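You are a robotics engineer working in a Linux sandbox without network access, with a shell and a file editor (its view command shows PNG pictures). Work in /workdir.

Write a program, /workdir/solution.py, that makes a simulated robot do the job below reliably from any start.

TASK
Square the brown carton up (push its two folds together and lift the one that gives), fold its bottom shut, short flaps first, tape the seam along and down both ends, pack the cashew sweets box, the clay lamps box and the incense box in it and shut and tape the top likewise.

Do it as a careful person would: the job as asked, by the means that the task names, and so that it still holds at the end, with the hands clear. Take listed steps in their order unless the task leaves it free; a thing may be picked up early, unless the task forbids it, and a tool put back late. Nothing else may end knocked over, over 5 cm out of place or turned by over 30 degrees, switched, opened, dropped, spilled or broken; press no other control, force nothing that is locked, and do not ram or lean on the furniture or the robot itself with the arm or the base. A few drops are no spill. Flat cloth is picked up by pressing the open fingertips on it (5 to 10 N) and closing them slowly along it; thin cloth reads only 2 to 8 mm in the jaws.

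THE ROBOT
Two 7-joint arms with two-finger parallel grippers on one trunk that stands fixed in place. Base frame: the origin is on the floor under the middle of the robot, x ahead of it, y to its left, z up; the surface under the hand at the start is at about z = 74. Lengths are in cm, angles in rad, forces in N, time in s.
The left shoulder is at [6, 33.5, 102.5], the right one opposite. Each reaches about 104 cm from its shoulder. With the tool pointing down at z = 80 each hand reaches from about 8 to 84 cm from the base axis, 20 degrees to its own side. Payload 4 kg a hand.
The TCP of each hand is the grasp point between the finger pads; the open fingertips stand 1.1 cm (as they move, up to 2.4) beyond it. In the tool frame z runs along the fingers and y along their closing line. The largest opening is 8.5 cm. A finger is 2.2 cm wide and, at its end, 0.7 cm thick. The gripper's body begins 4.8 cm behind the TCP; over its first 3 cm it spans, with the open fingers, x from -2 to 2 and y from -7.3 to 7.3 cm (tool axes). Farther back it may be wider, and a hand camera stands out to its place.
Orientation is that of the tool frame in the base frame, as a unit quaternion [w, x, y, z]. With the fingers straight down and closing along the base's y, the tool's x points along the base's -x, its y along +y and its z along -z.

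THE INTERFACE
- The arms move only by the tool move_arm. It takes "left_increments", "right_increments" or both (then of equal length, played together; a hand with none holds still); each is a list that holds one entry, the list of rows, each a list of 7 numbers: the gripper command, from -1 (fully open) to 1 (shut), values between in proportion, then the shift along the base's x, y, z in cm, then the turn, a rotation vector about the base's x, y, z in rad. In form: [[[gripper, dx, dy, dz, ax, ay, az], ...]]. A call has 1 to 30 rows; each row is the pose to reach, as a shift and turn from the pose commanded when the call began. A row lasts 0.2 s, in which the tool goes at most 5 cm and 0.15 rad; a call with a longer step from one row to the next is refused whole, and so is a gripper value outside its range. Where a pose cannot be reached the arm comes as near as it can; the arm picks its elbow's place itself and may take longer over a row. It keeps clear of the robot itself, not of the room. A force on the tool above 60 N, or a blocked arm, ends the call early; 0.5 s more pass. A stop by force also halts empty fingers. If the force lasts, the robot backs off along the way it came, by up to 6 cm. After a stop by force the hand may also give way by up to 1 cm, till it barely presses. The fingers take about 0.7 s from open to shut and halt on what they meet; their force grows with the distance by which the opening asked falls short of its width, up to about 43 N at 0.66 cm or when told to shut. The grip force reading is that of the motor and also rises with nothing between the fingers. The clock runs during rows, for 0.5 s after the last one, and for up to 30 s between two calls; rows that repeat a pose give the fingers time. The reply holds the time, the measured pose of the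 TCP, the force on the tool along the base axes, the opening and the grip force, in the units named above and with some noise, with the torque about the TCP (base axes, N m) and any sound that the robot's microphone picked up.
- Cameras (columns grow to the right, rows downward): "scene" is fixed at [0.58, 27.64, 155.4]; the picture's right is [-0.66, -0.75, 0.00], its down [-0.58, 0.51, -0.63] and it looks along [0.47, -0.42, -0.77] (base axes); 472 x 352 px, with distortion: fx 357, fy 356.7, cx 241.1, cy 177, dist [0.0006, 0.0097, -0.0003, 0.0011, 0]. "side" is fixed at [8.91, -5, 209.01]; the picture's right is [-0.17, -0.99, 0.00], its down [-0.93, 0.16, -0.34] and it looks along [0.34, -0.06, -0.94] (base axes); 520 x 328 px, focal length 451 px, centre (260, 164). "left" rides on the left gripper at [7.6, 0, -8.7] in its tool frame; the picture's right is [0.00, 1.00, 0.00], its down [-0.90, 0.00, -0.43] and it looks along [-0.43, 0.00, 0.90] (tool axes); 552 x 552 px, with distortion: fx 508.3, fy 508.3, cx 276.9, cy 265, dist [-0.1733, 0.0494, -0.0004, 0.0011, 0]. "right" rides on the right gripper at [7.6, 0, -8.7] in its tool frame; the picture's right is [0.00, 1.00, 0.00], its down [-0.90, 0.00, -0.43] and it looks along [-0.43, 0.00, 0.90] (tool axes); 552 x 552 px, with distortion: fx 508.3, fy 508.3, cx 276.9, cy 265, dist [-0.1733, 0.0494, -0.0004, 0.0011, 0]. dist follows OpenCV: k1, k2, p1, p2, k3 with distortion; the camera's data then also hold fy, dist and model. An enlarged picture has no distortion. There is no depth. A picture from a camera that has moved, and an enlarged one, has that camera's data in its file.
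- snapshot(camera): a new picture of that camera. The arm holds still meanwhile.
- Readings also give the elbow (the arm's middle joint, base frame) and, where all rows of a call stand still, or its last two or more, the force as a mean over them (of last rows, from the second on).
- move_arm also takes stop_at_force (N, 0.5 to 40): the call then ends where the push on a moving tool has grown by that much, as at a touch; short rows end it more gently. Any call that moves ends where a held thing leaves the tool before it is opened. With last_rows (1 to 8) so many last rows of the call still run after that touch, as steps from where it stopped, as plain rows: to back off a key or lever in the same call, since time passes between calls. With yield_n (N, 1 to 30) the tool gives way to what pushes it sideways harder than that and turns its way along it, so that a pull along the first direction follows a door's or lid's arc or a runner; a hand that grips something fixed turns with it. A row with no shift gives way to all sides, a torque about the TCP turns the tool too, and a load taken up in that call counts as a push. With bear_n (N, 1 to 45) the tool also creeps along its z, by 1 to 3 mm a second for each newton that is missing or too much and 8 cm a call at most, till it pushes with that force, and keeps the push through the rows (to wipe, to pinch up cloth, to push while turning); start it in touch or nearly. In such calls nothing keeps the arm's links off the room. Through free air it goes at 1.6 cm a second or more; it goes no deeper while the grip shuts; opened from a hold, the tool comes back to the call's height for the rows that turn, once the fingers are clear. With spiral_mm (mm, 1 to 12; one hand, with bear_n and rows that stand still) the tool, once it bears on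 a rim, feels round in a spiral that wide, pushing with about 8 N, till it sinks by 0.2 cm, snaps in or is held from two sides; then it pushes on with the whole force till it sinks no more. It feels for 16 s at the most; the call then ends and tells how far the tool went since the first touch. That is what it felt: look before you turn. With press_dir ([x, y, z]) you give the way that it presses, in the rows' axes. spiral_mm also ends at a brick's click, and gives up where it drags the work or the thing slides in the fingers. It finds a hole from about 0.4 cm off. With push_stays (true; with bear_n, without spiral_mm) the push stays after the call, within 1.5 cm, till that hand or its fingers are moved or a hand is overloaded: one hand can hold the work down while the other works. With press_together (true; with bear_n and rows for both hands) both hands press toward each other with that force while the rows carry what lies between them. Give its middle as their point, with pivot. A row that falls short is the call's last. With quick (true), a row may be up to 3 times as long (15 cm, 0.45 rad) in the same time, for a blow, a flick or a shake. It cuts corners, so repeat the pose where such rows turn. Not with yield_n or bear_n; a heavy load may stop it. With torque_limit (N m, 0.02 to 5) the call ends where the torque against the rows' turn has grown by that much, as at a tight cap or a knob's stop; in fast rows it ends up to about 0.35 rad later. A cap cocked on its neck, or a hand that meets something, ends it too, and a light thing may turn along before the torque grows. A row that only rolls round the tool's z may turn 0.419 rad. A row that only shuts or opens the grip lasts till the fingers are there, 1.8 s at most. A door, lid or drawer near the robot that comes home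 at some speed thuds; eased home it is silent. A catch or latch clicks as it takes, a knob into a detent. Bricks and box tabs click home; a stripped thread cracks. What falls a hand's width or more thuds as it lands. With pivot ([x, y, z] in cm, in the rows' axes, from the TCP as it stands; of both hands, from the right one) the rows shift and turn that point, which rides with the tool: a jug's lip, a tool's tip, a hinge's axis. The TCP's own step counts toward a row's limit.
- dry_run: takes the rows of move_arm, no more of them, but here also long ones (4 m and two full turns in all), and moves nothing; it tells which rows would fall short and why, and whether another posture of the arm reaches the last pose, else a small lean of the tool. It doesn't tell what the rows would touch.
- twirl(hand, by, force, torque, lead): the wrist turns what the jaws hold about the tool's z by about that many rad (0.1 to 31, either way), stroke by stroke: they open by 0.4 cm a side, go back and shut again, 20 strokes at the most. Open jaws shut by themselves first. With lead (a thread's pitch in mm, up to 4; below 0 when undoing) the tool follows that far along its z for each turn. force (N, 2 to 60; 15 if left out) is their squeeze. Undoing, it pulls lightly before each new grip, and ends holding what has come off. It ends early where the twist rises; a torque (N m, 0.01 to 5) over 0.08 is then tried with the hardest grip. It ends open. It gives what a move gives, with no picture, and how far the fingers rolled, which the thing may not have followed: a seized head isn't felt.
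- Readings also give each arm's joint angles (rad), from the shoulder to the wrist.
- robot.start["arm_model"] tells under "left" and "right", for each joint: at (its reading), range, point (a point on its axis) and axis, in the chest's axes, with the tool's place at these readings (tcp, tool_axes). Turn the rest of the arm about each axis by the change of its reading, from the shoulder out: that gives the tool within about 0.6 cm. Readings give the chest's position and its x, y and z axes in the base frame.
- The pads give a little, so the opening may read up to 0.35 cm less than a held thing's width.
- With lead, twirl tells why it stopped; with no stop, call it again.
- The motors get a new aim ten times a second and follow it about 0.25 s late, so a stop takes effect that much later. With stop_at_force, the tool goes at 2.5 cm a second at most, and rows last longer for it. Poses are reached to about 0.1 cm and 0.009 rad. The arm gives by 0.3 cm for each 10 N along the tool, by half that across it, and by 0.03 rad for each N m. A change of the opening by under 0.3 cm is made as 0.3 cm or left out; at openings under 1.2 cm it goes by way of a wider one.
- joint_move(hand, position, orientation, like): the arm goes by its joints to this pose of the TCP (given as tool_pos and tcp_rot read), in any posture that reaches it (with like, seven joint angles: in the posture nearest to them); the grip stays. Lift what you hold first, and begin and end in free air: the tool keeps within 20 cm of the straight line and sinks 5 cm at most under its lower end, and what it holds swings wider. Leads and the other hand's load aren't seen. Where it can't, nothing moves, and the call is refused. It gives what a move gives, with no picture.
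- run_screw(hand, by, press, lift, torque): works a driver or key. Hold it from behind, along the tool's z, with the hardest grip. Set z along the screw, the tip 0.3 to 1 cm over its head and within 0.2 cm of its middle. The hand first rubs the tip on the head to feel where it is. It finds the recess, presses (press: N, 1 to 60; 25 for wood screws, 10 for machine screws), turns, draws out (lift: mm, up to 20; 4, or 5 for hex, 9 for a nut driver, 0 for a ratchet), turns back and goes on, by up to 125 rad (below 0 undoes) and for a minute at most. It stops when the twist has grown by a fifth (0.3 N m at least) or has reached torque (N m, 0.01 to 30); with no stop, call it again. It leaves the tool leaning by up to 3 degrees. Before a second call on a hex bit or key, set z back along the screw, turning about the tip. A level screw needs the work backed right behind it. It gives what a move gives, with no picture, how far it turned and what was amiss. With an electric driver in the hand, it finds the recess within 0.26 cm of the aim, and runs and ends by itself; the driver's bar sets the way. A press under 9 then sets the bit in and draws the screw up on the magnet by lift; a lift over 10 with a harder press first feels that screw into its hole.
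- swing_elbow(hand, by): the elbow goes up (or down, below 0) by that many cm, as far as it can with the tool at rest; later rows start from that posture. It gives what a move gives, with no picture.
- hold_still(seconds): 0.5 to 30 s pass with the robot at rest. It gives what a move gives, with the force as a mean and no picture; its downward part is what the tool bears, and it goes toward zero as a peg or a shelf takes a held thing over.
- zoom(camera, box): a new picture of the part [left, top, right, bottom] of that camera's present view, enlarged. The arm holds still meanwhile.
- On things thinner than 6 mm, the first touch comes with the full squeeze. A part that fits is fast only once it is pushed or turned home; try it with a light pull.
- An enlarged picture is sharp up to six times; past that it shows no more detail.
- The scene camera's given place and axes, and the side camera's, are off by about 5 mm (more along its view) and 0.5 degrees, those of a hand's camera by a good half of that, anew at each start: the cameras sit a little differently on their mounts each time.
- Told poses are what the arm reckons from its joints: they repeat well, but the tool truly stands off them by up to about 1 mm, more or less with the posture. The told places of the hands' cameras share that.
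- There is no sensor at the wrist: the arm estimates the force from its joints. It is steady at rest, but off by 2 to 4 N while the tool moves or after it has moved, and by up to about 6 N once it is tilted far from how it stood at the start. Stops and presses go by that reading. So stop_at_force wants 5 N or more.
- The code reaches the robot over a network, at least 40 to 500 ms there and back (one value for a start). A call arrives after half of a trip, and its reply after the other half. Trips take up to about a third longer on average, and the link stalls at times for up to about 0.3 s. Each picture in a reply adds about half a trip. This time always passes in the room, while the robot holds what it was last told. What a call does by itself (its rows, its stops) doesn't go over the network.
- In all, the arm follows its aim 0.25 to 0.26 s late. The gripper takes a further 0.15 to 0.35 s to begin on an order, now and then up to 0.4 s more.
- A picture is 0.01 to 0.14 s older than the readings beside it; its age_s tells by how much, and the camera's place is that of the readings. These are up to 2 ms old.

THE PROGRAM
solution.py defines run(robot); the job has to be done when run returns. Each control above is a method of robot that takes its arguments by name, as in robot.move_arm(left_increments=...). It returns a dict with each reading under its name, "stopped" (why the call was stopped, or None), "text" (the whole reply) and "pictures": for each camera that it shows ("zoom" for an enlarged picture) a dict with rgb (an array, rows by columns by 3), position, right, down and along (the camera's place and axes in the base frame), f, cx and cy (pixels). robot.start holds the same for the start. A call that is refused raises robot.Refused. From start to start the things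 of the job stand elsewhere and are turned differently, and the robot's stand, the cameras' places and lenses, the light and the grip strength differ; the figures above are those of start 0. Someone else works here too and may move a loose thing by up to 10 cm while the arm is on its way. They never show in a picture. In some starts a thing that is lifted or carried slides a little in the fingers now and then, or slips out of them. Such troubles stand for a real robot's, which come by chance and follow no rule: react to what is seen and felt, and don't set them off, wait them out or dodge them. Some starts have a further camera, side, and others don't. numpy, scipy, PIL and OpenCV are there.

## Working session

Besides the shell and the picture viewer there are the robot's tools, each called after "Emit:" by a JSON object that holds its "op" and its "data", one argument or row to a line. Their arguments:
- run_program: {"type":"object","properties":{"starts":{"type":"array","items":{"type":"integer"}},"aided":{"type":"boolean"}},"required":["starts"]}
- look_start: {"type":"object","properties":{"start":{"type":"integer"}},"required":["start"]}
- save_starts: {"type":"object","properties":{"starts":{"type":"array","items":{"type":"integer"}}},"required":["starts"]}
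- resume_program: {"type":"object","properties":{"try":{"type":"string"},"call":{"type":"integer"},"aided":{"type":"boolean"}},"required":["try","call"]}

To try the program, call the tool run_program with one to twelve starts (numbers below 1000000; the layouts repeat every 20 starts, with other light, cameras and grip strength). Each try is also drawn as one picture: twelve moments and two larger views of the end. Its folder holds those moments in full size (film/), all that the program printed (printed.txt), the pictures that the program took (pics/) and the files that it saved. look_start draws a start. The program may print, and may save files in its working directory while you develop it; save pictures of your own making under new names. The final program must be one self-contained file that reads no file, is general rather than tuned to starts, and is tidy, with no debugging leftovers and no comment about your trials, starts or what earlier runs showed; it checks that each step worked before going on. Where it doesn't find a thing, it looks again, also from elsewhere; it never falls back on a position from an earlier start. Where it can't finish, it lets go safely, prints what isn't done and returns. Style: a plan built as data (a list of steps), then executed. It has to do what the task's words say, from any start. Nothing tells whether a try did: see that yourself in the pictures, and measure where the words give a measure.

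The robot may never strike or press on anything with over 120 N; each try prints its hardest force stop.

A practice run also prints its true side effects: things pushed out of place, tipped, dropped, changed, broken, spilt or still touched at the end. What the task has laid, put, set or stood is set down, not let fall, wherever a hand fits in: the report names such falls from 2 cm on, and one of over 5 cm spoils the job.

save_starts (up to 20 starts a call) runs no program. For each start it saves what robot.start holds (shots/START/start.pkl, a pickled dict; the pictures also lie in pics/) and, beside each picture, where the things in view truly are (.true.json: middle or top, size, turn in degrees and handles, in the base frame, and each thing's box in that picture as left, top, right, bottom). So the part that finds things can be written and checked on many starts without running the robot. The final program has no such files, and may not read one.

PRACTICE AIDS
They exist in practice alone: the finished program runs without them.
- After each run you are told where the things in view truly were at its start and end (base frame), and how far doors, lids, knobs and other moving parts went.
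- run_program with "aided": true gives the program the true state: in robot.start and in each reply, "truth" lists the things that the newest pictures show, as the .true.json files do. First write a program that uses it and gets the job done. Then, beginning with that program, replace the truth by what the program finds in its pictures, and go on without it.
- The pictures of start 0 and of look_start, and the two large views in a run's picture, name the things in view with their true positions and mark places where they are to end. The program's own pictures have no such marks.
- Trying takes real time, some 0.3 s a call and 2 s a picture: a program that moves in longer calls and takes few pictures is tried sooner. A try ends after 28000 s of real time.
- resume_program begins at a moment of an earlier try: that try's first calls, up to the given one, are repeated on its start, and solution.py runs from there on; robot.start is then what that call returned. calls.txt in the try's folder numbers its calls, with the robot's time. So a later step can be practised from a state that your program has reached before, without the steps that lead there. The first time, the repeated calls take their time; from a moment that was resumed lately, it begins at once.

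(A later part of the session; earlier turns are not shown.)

Emit:
{"op": "run_program", "data": {
  "starts": [52,57,38,28,29,30],
  "aided": true
}}

```text
start 52: the program ran to its end; ended at 39 s after 27 calls; force stops 0; side effects: none; picture: runs/058_start52/film.png
truly, at the start (base frame, cm): brown carton middle [44.8, -1.4, 74.2], turned -71.0 degrees; cashew sweets box middle [50.6, 36.5, 75.7], turned 152.0 degrees; brown carton inside top [40.6, -2.9, 82.8], turned -71.0 degrees; clay lamps box middle [44.8, 22.0, 75.9], turned 115.0 degrees; incense box middle [64.7, 21.0, 75.2], turned -79.0 degrees; brown carton left bottom flap middle [35.2, -1.0, 74.9], turned to 0.0 degrees (shut 90.0, open 0.0); brown carton front bottom flap middle [36.0, -4.5, 74.2], turned to 0.0 degrees (shut 90.0, open 0.0); brown carton left wall middle [43.7, 1.9, 74.9], turned to 2.0 degrees (shut 90.0, open 0.0); brown carton back bottom flap middle [41.5, -20.5, 75.2], turned to 0.0 degrees (shut 90.0, open 0.0); brown carton back wall middle [50.4, -17.5, 75.2], turned to 178.0 degrees (shut 90.0, open 0.0); brown carton left top flap middle [52.2, 4.8, 74.9], turned to 0.0 degrees (shut 90.0, open 0.0); brown carton front top flap middle [53.7, 1.6, 74.2], turned to 0.0 degrees (shut 90.0, open 0.0); brown carton right bottom flap middle [43.0, -23.7, 74.5], turned to -0.0 degrees (shut 90.0, open 0.0); brown carton right wall middle [51.5, -20.8, 74.5], turned to 2.0 degrees (shut 90.0, open 0.0); brown carton back top flap middle [59.2, -14.4, 75.2], turned to 0.0 degrees (shut 90.0, open 0.0); brown carton right top flap middle [60.0, -17.9, 74.5], turned to -0.0 degrees (shut 90.0, open 0.0)
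truly, at the end (base frame, cm): brown carton middle [44.8, -1.4, 74.2], turned -71.0 degrees; cashew sweets box middle [50.6, 36.5, 75.7], turned 152.0 degrees; brown carton inside top [40.6, -2.9, 82.8], turned -71.0 degrees; clay lamps box middle [64.6, 39.7, 75.9], turned 90.0 degrees; incense box middle [64.7, 21.0, 75.2], turned -79.0 degrees; red tape gun middle [48.9, -45.6, 76.9], turned 10.0 degrees
truly, parts that move: brown carton left bottom flap turns from 90 (shut) to 0 (open) degrees: 0 at the start, 0 to 0 on the way, 0 at the end; brown carton front bottom flap turns from 90 (shut) to 0 (open) degrees: 0 at the start, 0 to 0 on the way, 0 at the end; brown carton left wall turns from 90 (shut) to 0 (open) degrees: 2 at the start, 2 to 2 on the way, 2 at the end; brown carton back bottom flap turns from 90 (shut) to 0 (open) degrees: 0 at the start, 0 to 0 on the way, 0 at the end; brown carton back wall turns from 90 (shut) to 0 (open) degrees: 178 at the start, 178 to 178 on the way, 178 at the end; brown carton left top flap turns from 90 (shut) to 0 (open) degrees: 0 at the start, 0 to 0 on the way, 0 at the end; brown carton front top flap turns from 90 (shut) to 0 (open) degrees: 0 at the start, 0 to 0 on the way, 0 at the end; brown carton right bottom flap turns from 90 (shut) to 0 (open) degrees: -0 at the start, -0 to -0 on the way, -0 at the end
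FAILED step 1 clear the work site at call 27, 35.5 s

start 57: the program ran to its end; ended at 775 s after 382 calls; force stops 0; side effects: none; picture: runs/058_start57/film.png
truly, at the start (base frame, cm): brown carton middle [49.0, -5.1, 74.2], turned -75.0 degrees; cashew sweets box middle [41.8, 17.8, 75.7], turned 112.0 degrees; brown carton inside top [44.7, -6.3, 82.8], turned -75.0 degrees; clay lamps box middle [54.8, 19.9, 75.9], turned -116.0 degrees; incense box middle [67.8, 20.6, 75.2], turned -56.0 degrees; brown carton front bottom flap middle [39.9, -7.6, 74.2], turned to 0.0 degrees (shut 90.0, open 0.0); brown carton left bottom flap middle [39.4, -4.1, 74.9], turned to 0.0 degrees (shut 90.0, open 0.0); brown carton back bottom flap middle [44.4, -24.0, 75.2], turned to 0.0 degrees (shut 90.0, open 0.0); brown carton left wall middle [48.1, -1.7, 74.9], turned to 2.0 degrees (shut 90.0, open 0.0); brown carton back wall middle [53.4, -21.5, 75.2], turned to 178.0 degrees (shut 90.0, open 0.0); brown carton left top flap middle [56.8, 0.6, 74.9], turned to 0.0 degrees (shut 90.0, open 0.0); brown carton front top flap middle [58.1, -2.7, 74.2], turned to 0.0 degrees (shut 90.0, open 0.0); brown carton back top flap middle [62.5, -19.1, 75.2], turned to 0.0 degrees (shut 90.0, open 0.0)
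truly, at the end (base frame, cm): brown carton middle [54.8, -8.2, 79.2], turned -92.0 degrees; cashew sweets box middle [45.9, -16.6, 76.4], turned 178.0 degrees; brown carton inside top [46.1, -7.9, 74.8], turned -92.0 degrees; clay lamps box middle [46.3, -3.2, 76.6], turned 177.0 degrees; incense box middle [46.1, -9.8, 75.7], turned -2.0 degrees; brown carton left top flap middle [46.4, -0.1, 83.9], turned to 90.0 degrees (shut 90.0, open 0.0); brown carton right top flap middle [45.8, -15.8, 83.9], turned to 90.0 degrees (shut 90.0, open 0.0); brown carton left wall middle [46.6, 4.2, 79.2], turned to 89.5 degrees (shut 90.0, open 0.0); brown carton right wall middle [45.7, -20.2, 79.2], turned to 89.5 degrees (shut 90.0, open 0.0); brown carton back top flap middle [41.8, -7.9, 84.3], turned to 90.2 degrees (shut 90.0, open 0.0); red tape gun middle [53.8, -50.8, 76.9], turned 12.0 degrees; brown carton front top flap middle [50.5, -8.1, 84.3], turned to 90.2 degrees (shut 90.0, open 0.0); brown carton left bottom flap middle [46.4, -0.1, 74.5], turned to 89.7 degrees (shut 90.0, open 0.0); brown carton back wall middle [37.4, -7.7, 79.2], turned to 90.5 degrees (shut 90.0, open 0.0); brown carton back bottom flap middle [41.8, -7.9, 74.2], turned to 90.0 degrees (shut 90.0, open 0.0); brown carton front bottom flap middle [50.5, -8.1, 74.2], turned to 90.0 degrees (shut 90.0, open 0.0)
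truly, parts that move: brown carton front bottom flap turns from 90 (shut) to 0 (open) degrees: 0 at the start, -0.8 to 90.3 on the way, 90 at the end; brown carton left bottom flap turns from 90 (shut) to 0 (open) degrees: 0 at the start, 0 to 90 on the way, 89.7 at the end; brown carton back bottom flap turns from 90 (shut) to 0 (open) degrees: 0 at the start, -1.4 to 90.3 on the way, 90 at the end; brown carton left wall turns from 90 (shut) to 0 (open) degrees: 2 at the start, 2 to 134.2 on the way, 89.5 at the end; brown carton back wall turns from 90 (shut) to 0 (open) degrees: 178 at the start, 45.8 to 178 on the way, 90.5 at the end; brown carton left top flap turns from 90 (shut) to 0 (open) degrees: 0 at the start, 0 to 90 on the way, 90 at the end; brown carton front top flap turns from 90 (shut) to 0 (open) degrees: 0 at the start, -0.3 to 90.3 on the way, 90.2 at the end; brown carton back top flap turns from 90 (shut) to 0 (open) degrees: 0 at the start, -0.7 to 90.3 on the way, 90.2 at the end
tape the top seam: the tape gun has turned in the fingers
SETBACK at step 21
done to step 24, call 382, 774.5 s

start 38: the program ran to its end; ended at 780 s after 353 calls; force stops 0; side effects: none; picture: runs/058_start38/film.png
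truly, at the start (base frame, cm): brown carton middle [53.6, -9.0, 74.2], turned -99.0 degrees; cashew sweets box middle [45.3, 31.4, 75.7], turned 84.0 degrees; brown carton inside top [49.2, -8.3, 82.8], turned -99.0 degrees; clay lamps box middle [54.6, 16.1, 75.9], turned 56.0 degrees; incense box middle [78.4, 12.8, 75.2], turned -16.0 degrees; brown carton back wall middle [51.0, -25.8, 75.2], turned to 178.0 degrees (shut 90.0, open 0.0); brown carton back bottom flap middle [41.7, -24.4, 75.2], turned to 0.0 degrees (shut 90.0, open 0.0); brown carton right wall middle [50.4, -29.3, 74.5], turned to 2.0 degrees (shut 90.0, open 0.0); brown carton back top flap middle [60.3, -27.2, 75.2], turned to 0.0 degrees (shut 90.0, open 0.0); brown carton right bottom flap middle [41.6, -27.9, 74.5], turned to -0.0 degrees (shut 90.0, open 0.0); brown carton left wall middle [54.1, -5.5, 74.9], turned to 2.0 degrees (shut 90.0, open 0.0); brown carton right top flap middle [59.3, -30.6, 74.5], turned to -0.0 degrees (shut 90.0, open 0.0); brown carton front bottom flap middle [44.3, -7.6, 74.2], turned to 0.0 degrees (shut 90.0, open 0.0); brown carton left bottom flap middle [45.2, -4.2, 74.9], turned to 0.0 degrees (shut 90.0, open 0.0); brown carton front top flap middle [62.9, -10.4, 74.2], turned to 0.0 degrees (shut 90.0, open 0.0); brown carton left top flap middle [63.0, -6.9, 74.9], turned to 0.0 degrees (shut 90.0, open 0.0)
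truly, at the end (base frame, cm): brown carton middle [55.1, -7.9, 79.2], turned -93.0 degrees; cashew sweets box middle [46.1, -16.2, 76.4], turned 178.0 degrees; brown carton inside top [46.4, -7.5, 74.8], turned -93.0 degrees; clay lamps box middle [46.5, -3.0, 76.6], turned -3.0 degrees; incense box middle [46.2, -9.5, 75.7], turned -2.0 degrees; brown carton right top flap middle [46.1, -15.4, 83.9], turned to 89.9 degrees (shut 90.0, open 0.0); brown carton left top flap middle [46.8, 0.3, 83.9], turned to 89.9 degrees (shut 90.0, open 0.0); brown carton right wall middle [45.9, -19.7, 79.2], turned to 89.9 degrees (shut 90.0, open 0.0); brown carton left wall middle [46.9, 4.7, 79.2], turned to 89.9 degrees (shut 90.0, open 0.0); brown carton back top flap middle [42.0, -7.3, 84.3], turned to 90.2 degrees (shut 90.0, open 0.0); brown carton front top flap middle [50.8, -7.7, 84.3], turned to 90.2 degrees (shut 90.0, open 0.0); red tape gun middle [54.6, -50.4, 76.9], turned 11.0 degrees; brown carton left bottom flap middle [46.8, 0.3, 74.5], turned to 89.7 degrees (shut 90.0, open 0.0); brown carton back wall middle [37.7, -7.1, 79.2], turned to 90.2 degrees (shut 90.0, open 0.0); brown carton back bottom flap middle [42.0, -7.3, 74.2], turned to 90.0 degrees (shut 90.0, open 0.0); brown carton front bottom flap middle [50.8, -7.7, 74.2], turned to 90.0 degrees (shut 90.0, open 0.0)
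truly, parts that move: brown carton back wall turns from 90 (shut) to 0 (open) degrees: 178 at the start, 45.9 to 178 on the way, 90.2 at the end; brown carton back bottom flap turns from 90 (shut) to 0 (open) degrees: 0 at the start, -1.5 to 90.3 on the way, 90 at the end; brown carton right wall turns from 90 (shut) to 0 (open) degrees: 2 at the start, 2 to 134.1 on the way, 89.9 at the end; brown carton back top flap turns from 90 (shut) to 0 (open) degrees: 0 at the start, 0 to 90.3 on the way, 90.2 at the end; brown carton right bottom flap turns from 90 (shut) to 0 (open) degrees: -0 at the start, -0 to 98.3 on the way, 89.7 at the end; brown carton left wall turns from 90 (shut) to 0 (open) degrees: 2 at the start, 2 to 134.1 on the way, 89.9 at the end; brown carton right top flap turns from 90 (shut) to 0 (open) degrees: -0 at the start, -0 to 97.9 on the way, 89.9 at the end; brown carton front bottom flap turns from 90 (shut) to 0 (open) degrees: 0 at the start, -0.6 to 90.3 on the way, 90 at the end
pack the incense box: the incense box slipped out of the fingers
done to step 24, call 353, 779.2 s

start 28: the program ran to its end; ended at 720 s after 342 calls; force stops 0; side effects: none; picture: runs/058_start28/film.png
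truly, at the start (base frame, cm): brown carton middle [57.7, -19.6, 74.2], turned -78.0 degrees; cashew sweets box middle [45.3, 2.2, 75.7], turned -39.0 degrees; brown carton inside top [53.3, -20.6, 82.8], turned -78.0 degrees; clay lamps box middle [48.7, 17.5, 75.9], turned 151.0 degrees; incense box middle [67.1, 9.6, 75.2], turned -179.0 degrees; brown carton back bottom flap middle [52.2, -38.3, 75.2], turned to 0.0 degrees (shut 90.0, open 0.0); brown carton back wall middle [61.3, -36.2, 75.2], turned to 178.0 degrees (shut 90.0, open 0.0); brown carton front bottom flap middle [48.5, -21.7, 74.2], turned to 0.0 degrees (shut 90.0, open 0.0); brown carton left bottom flap middle [48.1, -18.2, 74.9], turned to 0.0 degrees (shut 90.0, open 0.0); brown carton back top flap middle [70.5, -34.2, 75.2], turned to 0.0 degrees (shut 90.0, open 0.0); brown carton left wall middle [56.9, -16.2, 74.9], turned to 2.0 degrees (shut 90.0, open 0.0); brown carton front top flap middle [66.8, -17.6, 74.2], turned to 0.0 degrees (shut 90.0, open 0.0); brown carton left top flap middle [65.7, -14.3, 74.9], turned to 0.0 degrees (shut 90.0, open 0.0); red tape gun middle [58.9, -60.6, 76.9], turned 10.0 degrees; carton leaflet middle [95.0, -27.8, 87.3], turned -86.0 degrees
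truly, at the end (base frame, cm): brown carton middle [60.1, -10.4, 79.2], turned -92.0 degrees; cashew sweets box middle [51.1, -19.0, 76.4], turned -2.0 degrees; brown carton inside top [51.4, -10.1, 74.8], turned -92.0 degrees; clay lamps box middle [51.5, -5.6, 76.6], turned 178.0 degrees; incense box middle [51.2, -12.2, 75.8], turned 178.0 degrees; brown carton right top flap middle [51.1, -18.0, 83.9], turned to 89.9 degrees (shut 90.0, open 0.0); brown carton left top flap middle [51.7, -2.2, 83.9], turned to 89.9 degrees (shut 90.0, open 0.0); brown carton right wall middle [51.0, -22.3, 79.2], turned to 89.8 degrees (shut 90.0, open 0.0); brown carton left wall middle [51.9, 2.1, 79.2], turned to 89.8 degrees (shut 90.0, open 0.0); brown carton back top flap middle [47.1, -10.0, 84.3], turned to 90.2 degrees (shut 90.0, open 0.0); brown carton front top flap middle [55.8, -10.2, 84.3], turned to 90.2 degrees (shut 90.0, open 0.0); brown carton left bottom flap middle [51.7, -2.2, 74.5], turned to 89.7 degrees (shut 90.0, open 0.0); brown carton back wall middle [42.8, -9.8, 79.2], turned to 90.2 degrees (shut 90.0, open 0.0); red tape gun middle [59.0, -60.7, 76.9], turned 11.0 degrees; brown carton back bottom flap middle [47.1, -10.0, 74.2], turned to 90.0 degrees (shut 90.0, open 0.0); brown carton front bottom flap middle [55.8, -10.2, 74.2], turned to 90.0 degrees (shut 90.0, open 0.0)
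truly, parts that move: brown carton back bottom flap turns from 90 (shut) to 0 (open) degrees: 0 at the start, -1.4 to 90.3 on the way, 90 at the end; brown carton back wall turns from 90 (shut) to 0 (open) degrees: 178 at the start, 45.6 to 178 on the way, 90.2 at the end; brown carton front bottom flap turns from 90 (shut) to 0 (open) degrees: 0 at the start, -0.6 to 90.3 on the way, 90 at the end; brown carton left bottom flap turns from 90 (shut) to 0 (open) degrees: 0 at the start, 0 to 90 on the way, 89.7 at the end; brown carton back top flap turns from 90 (shut) to 0 (open) degrees: 0 at the start, 0 to 90.3 on the way, 90.2 at the end; brown carton left wall turns from 90 (shut) to 0 (open) degrees: 2 at the start, 2 to 134.4 on the way, 89.8 at the end; brown carton front top flap turns from 90 (shut) to 0 (open) degrees: 0 at the start, -1 to 90.3 on the way, 90.2 at the end; brown carton left top flap turns from 90 (shut) to 0 (open) degrees: 0 at the start, 0 to 90 on the way, 89.9 at the end
done to step 24, call 342, 719.4 s

start 29: the program ran to its end; ended at 757 s after 341 calls; force stops 0; side effects: none; picture: runs/058_start29/film.png
truly, at the start (base frame, cm): brown carton middle [50.0, -20.4, 74.2], turned -89.0 degrees; cashew sweets box middle [36.0, 3.8, 75.7], turned -113.0 degrees; brown carton inside top [45.5, -20.5, 82.8], turned -89.0 degrees; clay lamps box middle [48.5, 19.9, 75.9], turned 72.0 degrees; incense box middle [60.7, 13.7, 75.2], turned 125.0 degrees; brown carton back wall middle [50.2, -37.4, 75.2], turned to 178.0 degrees (shut 90.0, open 0.0); brown carton back top flap middle [59.5, -37.3, 75.2], turned to 0.0 degrees (shut 90.0, open 0.0); brown carton front top flap middle [59.3, -20.3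, 74.2], turned to 0.0 degrees (shut 90.0, open 0.0); brown carton left wall middle [49.9, -16.9, 74.9], turned to 2.0 degrees (shut 90.0, open 0.0); brown carton left top flap middle [58.9, -16.8, 74.9], turned to 0.0 degrees (shut 90.0, open 0.0); brown carton back bottom flap middle [40.8, -37.5, 75.2], turned to 0.0 degrees (shut 90.0, open 0.0); brown carton front bottom flap middle [40.6, -20.6, 74.2], turned to 0.0 degrees (shut 90.0, open 0.0); brown carton left bottom flap middle [40.9, -17.0, 74.9], turned to 0.0 degrees (shut 90.0, open 0.0); red tape gun middle [48.9, -60.6, 76.9], turned 10.0 degrees; carton leaflet middle [87.2, -16.0, 87.3], turned -98.0 degrees
truly, at the end (base frame, cm): brown carton middle [53.7, -10.0, 79.2], turned -92.0 degrees; cashew sweets box middle [44.7, -18.5, 76.4], turned 178.0 degrees; brown carton inside top [45.0, -9.7, 74.8], turned -92.0 degrees; clay lamps box middle [45.1, -5.2, 76.6], turned 178.0 degrees; incense box middle [44.9, -11.7, 75.7], turned 178.0 degrees; brown carton left top flap middle [45.3, -1.9, 83.9], turned to 89.9 degrees (shut 90.0, open 0.0); brown carton right top flap middle [44.7, -17.6, 83.9], turned to 89.9 degrees (shut 90.0, open 0.0); brown carton left wall middle [45.4, 2.4, 79.2], turned to 89.5 degrees (shut 90.0, open 0.0); brown carton right wall middle [44.5, -21.9, 79.2], turned to 89.5 degrees (shut 90.0, open 0.0); brown carton back top flap middle [40.6, -9.7, 84.3], turned to 90.2 degrees (shut 90.0, open 0.0); brown carton front top flap middle [49.3, -9.9, 84.3], turned to 90.2 degrees (shut 90.0, open 0.0); brown carton left bottom flap middle [45.3, -1.9, 74.5], turned to 89.7 degrees (shut 90.0, open 0.0); brown carton back wall middle [36.3, -9.5, 79.2], turned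 to 90.5 degrees (shut 90.0, open 0.0); red tape gun middle [49.1, -60.9, 76.9], turned 10.0 degrees; brown carton back bottom flap middle [40.6, -9.7, 74.2], turned to 90.0 degrees (shut 90.0, open 0.0); brown carton front bottom flap middle [49.3, -9.9, 74.2], turned to 90.0 degrees (shut 90.0, open 0.0)
truly, parts that move: brown carton back wall turns from 90 (shut) to 0 (open) degrees: 178 at the start, 45.4 to 178 on the way, 90.5 at the end; brown carton back top flap turns from 90 (shut) to 0 (open) degrees: 0 at the start, 0 to 90.3 on the way, 90.2 at the end; brown carton front top flap turns from 90 (shut) to 0 (open) degrees: 0 at the start, -0.9 to 90.3 on the way, 90.2 at the end; brown carton left wall turns from 90 (shut) to 0 (open) degrees: 2 at the start, 2 to 134.6 on the way, 89.5 at the end; brown carton left top flap turns from 90 (shut) to 0 (open) degrees: 0 at the start, 0 to 90 on the way, 89.9 at the end; brown carton back bottom flap turns from 90 (shut) to 0 (open) degrees: 0 at the start, -1.4 to 90.3 on the way, 90 at the end; brown carton front bottom flap turns from 90 (shut) to 0 (open) degrees: 0 at the start, -3.3 to 90.3 on the way, 90 at the end; brown carton left bottom flap turns from 90 (shut) to 0 (open) degrees: 0 at the start, 0 to 95.2 on the way, 89.7 at the end
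done to step 24, call 341, 756.1 s

start 30: the program ran to its end; ended at 719 s after 353 calls; force stops 0; side effects: none; picture: runs/058_start30/film.png
truly, at the start (base frame, cm): brown carton middle [58.1, -21.9, 74.2], turned -85.0 degrees; cashew sweets box middle [45.3, 12.6, 75.7], turned 93.0 degrees; brown carton inside top [53.6, -22.2, 82.8], turned -85.0 degrees; clay lamps box middle [55.1, 4.0, 75.9], turned -104.0 degrees; incense box middle [70.8, 8.2, 75.2], turned 45.0 degrees; brown carton back bottom flap middle [50.1, -39.6, 75.2], turned to 0.0 degrees (shut 90.0, open 0.0); brown carton back wall middle [59.4, -38.8, 75.2], turned to 178.0 degrees (shut 90.0, open 0.0); brown carton front bottom flap middle [48.7, -22.6, 74.2], turned to 0.0 degrees (shut 90.0, open 0.0); red tape gun middle [53.9, -60.6, 76.9], turned 10.0 degrees; brown carton back top flap middle [68.8, -38.1, 75.2], turned to 0.0 degrees (shut 90.0, open 0.0); brown carton left bottom flap middle [48.8, -19.1, 74.9], turned to 0.0 degrees (shut 90.0, open 0.0); brown carton left wall middle [57.8, -18.4, 74.9], turned to 2.0 degrees (shut 90.0, open 0.0); brown carton front top flap middle [67.4, -21.1, 74.2], turned to 0.0 degrees (shut 90.0, open 0.0); brown carton left top flap middle [66.8, -17.7, 74.9], turned to 0.0 degrees (shut 90.0, open 0.0); carton leaflet middle [87.6, -29.7, 87.3], turned -71.0 degrees
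truly, at the end (base frame, cm): brown carton middle [54.9, -10.7, 79.2], turned -93.0 degrees; cashew sweets box middle [46.0, -18.7, 76.4], turned 178.0 degrees; brown carton inside top [46.3, -10.3, 74.8], turned -93.0 degrees; clay lamps box middle [46.5, -5.3, 76.6], turned -3.0 degrees; incense box middle [46.1, -11.8, 75.7], turned -2.0 degrees; brown carton left top flap middle [46.5, -2.2, 83.9], turned to 90.0 degrees (shut 90.0, open 0.0); brown carton right top flap middle [46.0, -17.9, 83.9], turned to 90.0 degrees (shut 90.0, open 0.0); brown carton left wall middle [46.8, 2.1, 79.2], turned to 91.7 degrees (shut 90.0, open 0.0); brown carton right wall middle [45.7, -22.2, 79.2], turned to 91.7 degrees (shut 90.0, open 0.0); brown carton back top flap middle [41.9, -9.6, 84.3], turned to 90.2 degrees (shut 90.0, open 0.0); brown carton front top flap middle [50.6, -10.5, 84.3], turned to 90.2 degrees (shut 90.0, open 0.0); brown carton left bottom flap middle [46.5, -2.2, 74.5], turned to 89.7 degrees (shut 90.0, open 0.0); brown carton back wall middle [37.6, -9.4, 79.2], turned to 88.3 degrees (shut 90.0, open 0.0); red tape gun middle [54.1, -60.8, 76.9], turned 10.0 degrees; brown carton back bottom flap middle [41.9, -9.6, 74.2], turned to 90.0 degrees (shut 90.0, open 0.0); brown carton front bottom flap middle [50.6, -10.5, 74.2], turned to 90.0 degrees (shut 90.0, open 0.0)
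truly, parts that move: brown carton back bottom flap turns from 90 (shut) to 0 (open) degrees: 0 at the start, -1.4 to 90.3 on the way, 90 at the end; brown carton back wall turns from 90 (shut) to 0 (open) degrees: 178 at the start, 46 to 178 on the way, 88.3 at the end; brown carton front bottom flap turns from 90 (shut) to 0 (open) degrees: 0 at the start, -0.5 to 90.3 on the way, 90 at the end; brown carton back top flap turns from 90 (shut) to 0 (open) degrees: 0 at the start, 0 to 90.3 on the way, 90.2 at the end; brown carton left bottom flap turns from 90 (shut) to 0 (open) degrees: 0 at the start, 0 to 90 on the way, 89.7 at the end; brown carton left wall turns from 90 (shut) to 0 (open) degrees: 2 at the start, 2 to 134 on the way, 91.7 at the end; brown carton front top flap turns from 90 (shut) to 0 (open) degrees: 0 at the start, -2.8 to 90.3 on the way, 90.2 at the end; brown carton left top flap turns from 90 (shut) to 0 (open) degrees: 0 at the start, 0 to 90 on the way, 90 at the end
clear the work site: the fingers met something above the cashew sweets box
done to step 24, call 353, 719.0 s
```

```bash
cd /workdir; cut -c1-200 runs/058_start52/log.txt | head -70; echo; grep -n "above the cashew" -B3 runs/058_start30/printed.txt | head; sed -n '/== 1 /,/== 2 /p' runs/058_start30/log.txt | cut -c1-170 | head -70
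```

```text
== 0 find the things
1 2s raise_elbow:539 L(44.5,31.3,106.1)F(-1,-0,-0)w8.5 | lw=2 C(44.8,-1.4,74.2)-71,0 e(14,38,144) ?lq(-0.5,0.2,-0.6,1.6,0.1,1.4,3.0)e(14,38,144)
2 8s survey:822 L(48.9,15.9,124.9)F(2,2,-0)w8.5 R(44.9,-55.0,118.9)F(-2,1,3)w8.5 |  C(44.8,-1.4,74.2)-71,0
3 pic left
      fit fingers (0.2,-0.0,0.1) 0.73
      fit cashew sweets box (50.4,36.5,152.2) 1.00
      fit cashew sweets box (50.9,36.7,151.9) 0.63
   seen find_box cashew sweets box True (50.4,36.5,-27.8)(13.0, 5.6, 3.4) err(-0.21,-0.03,0.2)
      fit clay lamps box (44.5,21.9,115.2) 1.00
      fit clay lamps box (44.6,21.8,107.2) 0.53
   seen find_box clay lamps box True (44.5,21.9,-64.8)(13.5, 5.2, 3.8) err(-0.25,-0.06,0.2)
      fit incense box (64.6,20.9,100.9) 1.00
      fit incense box (65.1,21.0,101.0) 0.60
   seen find_box incense box True (64.6,20.9,-79.1)(15.0, 4.2, 2.4) err(-0.10,-0.08,-0.1)
4 pic right
      fit fingers (0.2,-0.0,-0.1) 0.65
      fit tape gun (49.1,-45.8,10.7) 0.93
   seen find_gun True (49.1,-45.8,10.7)0,0 err(0.16,-0.16,0.7)
5 10s travel:563 L(50.9,-4.8,117.7)F(1,-0,-1)w8.5 R(50.9,-35.2,117.7)F(-1,-2,1)w8.5 | lw=2 C(44.8,-1.4,74.2)-71,0
6 pic left
7 pic right
      fit carton (47.8,-9.7,199.1) 0.88
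   seen see_flat_carton (47.8,-9.7,19.1) err(0.23,-0.27,0.1)
   done 0 at call 7
== 1 clear the work site
8 12s travel:563 R(50.7,-30.0,119.3)F(-1,1,1)w8.5 | lw=2
9 15s look_closely:928 L(46.2,18.4,91.1)F(-0,-0,-0)w8.5 | lw=2
10 pic left
      fit clay lamps box (44.7,22.1,115.1) 1.00
      fit clay lamps box (44.2,21.8,-64.9) 0.48
   seen find_box clay lamps box True (44.7,22.1,-64.9)(13.5, 5.2, 3.8) err(-0.06,0.08,0.1)
11 18s raise_elbow:539 L(46.2,18.4,91.1)F(0,-0,-0)w8.5 | lw=2 C(44.8,-1.4,74.2)-71,0 e(22,27,141)
12 19s grip_box:964 L(43.8,24.0,80.5)F(0,1,-1)w7.0 | lw=2 C(44.8,-1.4,74.2)-71,0
13 21s grip_box:965 L(43.8,23.9,77.1)F(1,1,-0)w7.0 | lw=2 C(44.8,-1.4,74.2)-71,0
14 pic left
      fit clay lamps box (44.8,22.1,-65.0) 1.00
15 23s grip_box:971 L(43.8,24.0,77.1)F(0,1,1)w5.1 | lw=2
   HELD clb (2.2,0.0,1.3) 0
16 27s put_box:1015 L(64.6,41.9,80.2)F(-1,1,-1)w5.1 | 
17 30s set_down:1004 L(64.6,41.9,77.1)F(0,0,0)w5.1 |  ! stopped in row 7 (left hand): TOUCH
18 31s set_down:1006 L(64.6,41.9,77.1)F(-0,0,0)w7.1 | 
19 32s put_box:1018 L(64.5,41.8,85.2)F(-0,1,-1)w7.0 | 
20 36s travel:563 L(48.8,16.0,124.9)F(2,0,0)w8.5 | 
21 pic left
      fit cashew sweets box (50.3,36.5,152.1) 1.00
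      fit cashew sweets box (50.9,36.8,-27.7) 0.63
   seen find_box cashew sweets box True (50.3,36.5,-27.9)(13.0, 5.6, 3.4) err(-0.26,-0.01,0.1)
      fit clay lamps box (64.3,39.6,90.2) 1.00
      fit clay lamps box (64.1,39.1,97.2) 0.58
   seen find_box clay lamps box True (64.3,39.6,-89.8)(13.5, 5.2, 3.8) err(-0.26,-0.11,0.2)
      fit incense box (64.6,21.0,100.9) 1.00
      fit incense box (65.1,21.0,101.2) 0.60
   seen find_box incense box True (64.6,21.0,-79.1)(15.0, 4.2, 2.4) err(-0.12,0.01,-0.1)
22 pic left
      fit cashew sweets box (50.4,36.4,152.7) 1.00
      fit cashew sweets box (50.9,36.8,152.3) 0.61
   seen find_box cashew sweets box True (50.4,36.4,-27.3)(13.0, 5.6, 3.4) err(-0.25,-0.06,0.7)
      fit clay lamps box (64.4,39.6,90.3) 1.00
      fit clay lamps box (64.2,39.2,96.9) 0.58
   seen find_box clay lamps box True (64.4,39.6,-89.7)(13.5, 5.2, 3.8) err(-0.18,-0.11,0.3)
      fit incense box (64.6,21.0,101.1) 1.00
      fit incense box (65.1,21.0,101.3) 0.60
   seen find_box incense box True (64.6,21.0,-78.9)(15.0, 4.2, 2.4) err(-0.11,-0.01,0.1)
23 pic left
      fit cashew sweets box (50.4,36.5,152.6) 1.00
      fit cashew sweets box (50.9,36.8,152.2) 0.61
   seen find_box cashew sweets box True (50.4,36.5,-27.4)(13.0, 5.6, 3.4) err(-0.23,-0.04,0.6)
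      fit clay lamps box (64.4,39.6,90.4) 1.00
      fit clay lamps box (64.2,39.2,-83.0) 0.62
   seen find_box clay lamps box True (64.4,39.6,-89.6)(13.5, 5.2, 3.8) err(-0.21,-0.08,0.4)

1:clear the work site: the fingers met something above the cashew sweets box
== 1 clear the work site
9 17s look_closely:928 L(45.4,8.7,90.5)F(-1,0,0)w8.5 | lw=2 C(58.1,-21.9,74.2)-85,0
10 pic left
      fit cashew sweets box (45.5,12.6,92.4) 1.00
      fit cashew sweets box (44.6,12.5,92.2) 0.45
   seen find_box cashew sweets box True (45.5,12.6,-87.6)(13.0, 5.6, 3.4) err(0.15,-0.05,-0.6)
   MOVED csb (45.3,12.6,75.7) (41.8,9.0,75.7) 93.0 0
11 18s grip_box:964 L(45.4,14.7,80.0)F(-2,0,1)w7.5 | lw=2 C(58.1,-21.9,74.2)-85,0
12 20s grip_box:965 L(45.4,14.6,78.9)F(-1,1,1)w7.5 | lw=2 C(58.1,-21.9,74.2)-85,0 ! stopped in row 5 (left hand): TOUCH
13 24s back_off:1024 L(45.3,14.6,104.0)F(-0,-0,-2)w7.5 R(51.0,-35.2,117.7)F(1,-1,0)w8.5 |  C(58.1,-21.9,74.2)-85,0
14 26s travel:563 L(48.9,16.1,124.8)F(1,0,-0)w8.5 |  C(58.1,-21.9,74.2)-85,0
15 pic left
      fit incense box (70.8,8.0,-135.2) 1.00
      fit incense box (70.9,7.7,-134.8) 0.60
   seen find_box incense box True (70.8,8.0,44.8)(15.0, 4.2, 2.4) err(0.02,-0.16,-0.2)
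      fit cashew sweets box (41.7,9.2,90.2) 0.75
      fit cashew sweets box (42.1,9.3,109.8) 0.54
   seen find_box cashew sweets box True (41.7,9.2,-89.8)(13.0, 5.6, 3.4) err(-0.08,0.19,-2.8)
      fit clay lamps box (55.1,4.0,75.9) 1.00
      fit clay lamps box (55.1,4.2,68.9) 0.53
   seen find_box clay lamps box True (55.1,4.0,-104.1)(13.5, 5.2, 3.8) err(-0.03,-0.03,-0.1)
16 30s look_closely:928 L(41.7,5.3,90.5)F(-1,1,-0)w8.5 | lw=2 C(58.1,-21.9,74.2)-85,0
17 pic left
      fit cashew sweets box (41.9,8.9,92.4) 1.00
      fit cashew sweets box (40.9,8.8,-87.8) 0.47
   seen find_box cashew sweets box True (41.9,8.9,-87.6)(13.0, 5.6, 3.4) err(0.06,-0.05,-0.6)
18 32s grip_box:964 L(41.8,11.1,80.1)F(-1,2,-1)w7.5 | lw=2 C(58.1,-21.9,74.2)-85,0
19 34s grip_box:965 L(41.7,11.1,76.5)F(-1,0,-0)w7.5 | lw=2 C(58.1,-21.9,74.2)-85,0
20 pic left
      fit cashew sweets box (41.8,8.9,-87.6) 0.92
21 36s grip_box:971 L(41.7,11.1,76.6)F(-2,1,1)w5.5 | lw=2 C(58.1,-21.9,74.2)-85,0
   HELD csb (2.1,-0.1,0.9) 0
22 39s put_box:1015 L(40.2,22.1,79.5)F(-1,1,-0)w5.5 | lw=2 C(58.1,-21.9,74.2)-85,0
23 42s set_down:1004 L(40.2,22.1,76.6)F(-0,0,2)w5.5 | lw=2 C(58.1,-21.9,74.2)-85,0 ! stopped in row 7 (left hand): TOUCH
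24 43s set_down:1006 L(40.2,22.1,76.6)F(-0,1,-0)w7.5 | lw=2 C(58.1,-21.9,74.2)-85,0
25 44s put_box:1018 L(40.1,22.1,84.6)F(-1,2,-2)w7.5 |  C(58.1,-21.9,74.2)-85,0
26 46s look_closely:928 L(67.3,4.6,91.7)F(-1,1,1)w8.5 | lw=2 C(58.1,-21.9,74.2)-85,0
27 pic left
      fit incense box (70.8,8.0,45.1) 1.00
      fit incense box (71.5,7.7,45.1) 0.48
   seen find_box incense box True (70.8,8.0,45.1)(15.0, 4.2, 2.4) err(-0.03,-0.18,0.1)
28 47s raise_elbow:539 L(67.3,4.6,91.7)F(-0,-0,1)w8.5 | lw=2 C(58.1,-21.9,74.2)-85,0 e(30,8,127)
29 49s grip_box:964 L(68.9,6.2,80.3)F(-0,1,1)w6.0 | lw=2 C(58.1,-21.9,74.2)-85,0
30 51s grip_box:965 L(68.8,6.2,76.7)F(0,-1,-0)w6.0 | lw=2 C(58.1,-21.9,74.2)-85,0
31 pic left
      fit incense box (70.8,8.0,45.1) 1.00
32 52s grip_box:971 L(68.8,6.2,76.8)F(0,-1,-1)w4.1 | lw=2 C(58.1,-21.9,74.2)-85,0
   HELD ib (2.2,0.0,2.2) 1
33 56s put_box:1015 L(67.9,17.9,81.3)F(-0,1,-2)w4.1 | lw=2 C(58.1,-21.9,74.2)-85,0
34 58s raise_elbow:539 L(68.0,17.9,81.4)F(-1,1,-1)w4.1 | lw=2 C(58.1,-21.9,74.2)-85,0 e(39,33,129)
35 59s put_box:1015 L(67.7,21.6,79.8)F(-0,1,-1)w4.1 | lw=2 C(58.1,-21.9,74.2)-85,0
36 62s set_down:1004 L(67.8,21.6,76.8)F(-0,1,-0)w4.1 | lw=2 C(58.1,-21.9,74.2)-85,0 ! stopped in row 7 (left hand): TOUCH
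37 63s set_down:1006 L(67.7,21.6,76.8)F(0,1,-0)w6.0 | lw=2 C(58.1,-21.9,74.2)-85,0
38 64s raise_elbow:539 L(67.7,21.6,76.8)F(0,2,-1)w6.0 | lw=2 C(58.1,-21.9,74.2)-85,0 e(42,36,124)
39 65s put_box:1018 L(67.7,21.6,84.8)F(0,0,-2)w6.0 | lw=2 C(58.1,-21.9,74.2)-85,0
40 67s look_closely:928 L(54.0,0.2,91.1)F(0,2,-1)w8.5 | lw=2 C(58.1,-21.9,74.2)-85,0
41 pic left
      fit clay lamps box (55.1,4.0,76.2) 1.00
      fit clay lamps box (54.6,4.1,-103.9) 0.48
   seen find_box clay lamps box True (55.1,4.0,-103.8)(13.5, 5.2, 3.8) err(0.03,0.03,0.2)
42 69s grip_box:964 L(55.5,6.1,80.6)F(-1,1,1)w7.0 | lw=2 C(58.1,-21.9,74.2)-85,0
43 71s grip_box:965 L(55.5,6.1,77.1)F(1,0,1)w7.0 | lw=2 C(58.1,-21.9,74.2)-85,0
44 pic left
      fit clay lamps box (55.1,4.0,-103.8) 1.00
45 72s grip_box:971 L(55.6,6.1,77.1)F(-0,0,2)w5.1 | lw=2 C(58.1,-21.9,74.2)-85,0
   HELD clb (2.1,0.1,1.2) 0
46 76s put_box:1015 L(55.7,27.2,80.1)F(-0,1,-2)w5.1 |  C(58.1,-21.9,74.2)-85,0
47 78s set_down:1004 L(55.7,27.1,77.1)F(-2,0,0)w5.1 |  C(58.1,-21.9,74.2)-85,0 ! stopped in row 7 (left hand): TOUCH
48 79s set_down:1006 L(55.7,27.1,77.1)F(-1,1,0)w7.0 |  C(58.1,-21.9,74.2)-85,0
49 80s put_box:1018 L(55.7,27.1,85.0)F(-1,1,-2)w7.0 |  C(58.1,-21.9,74.2)-85,0
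```

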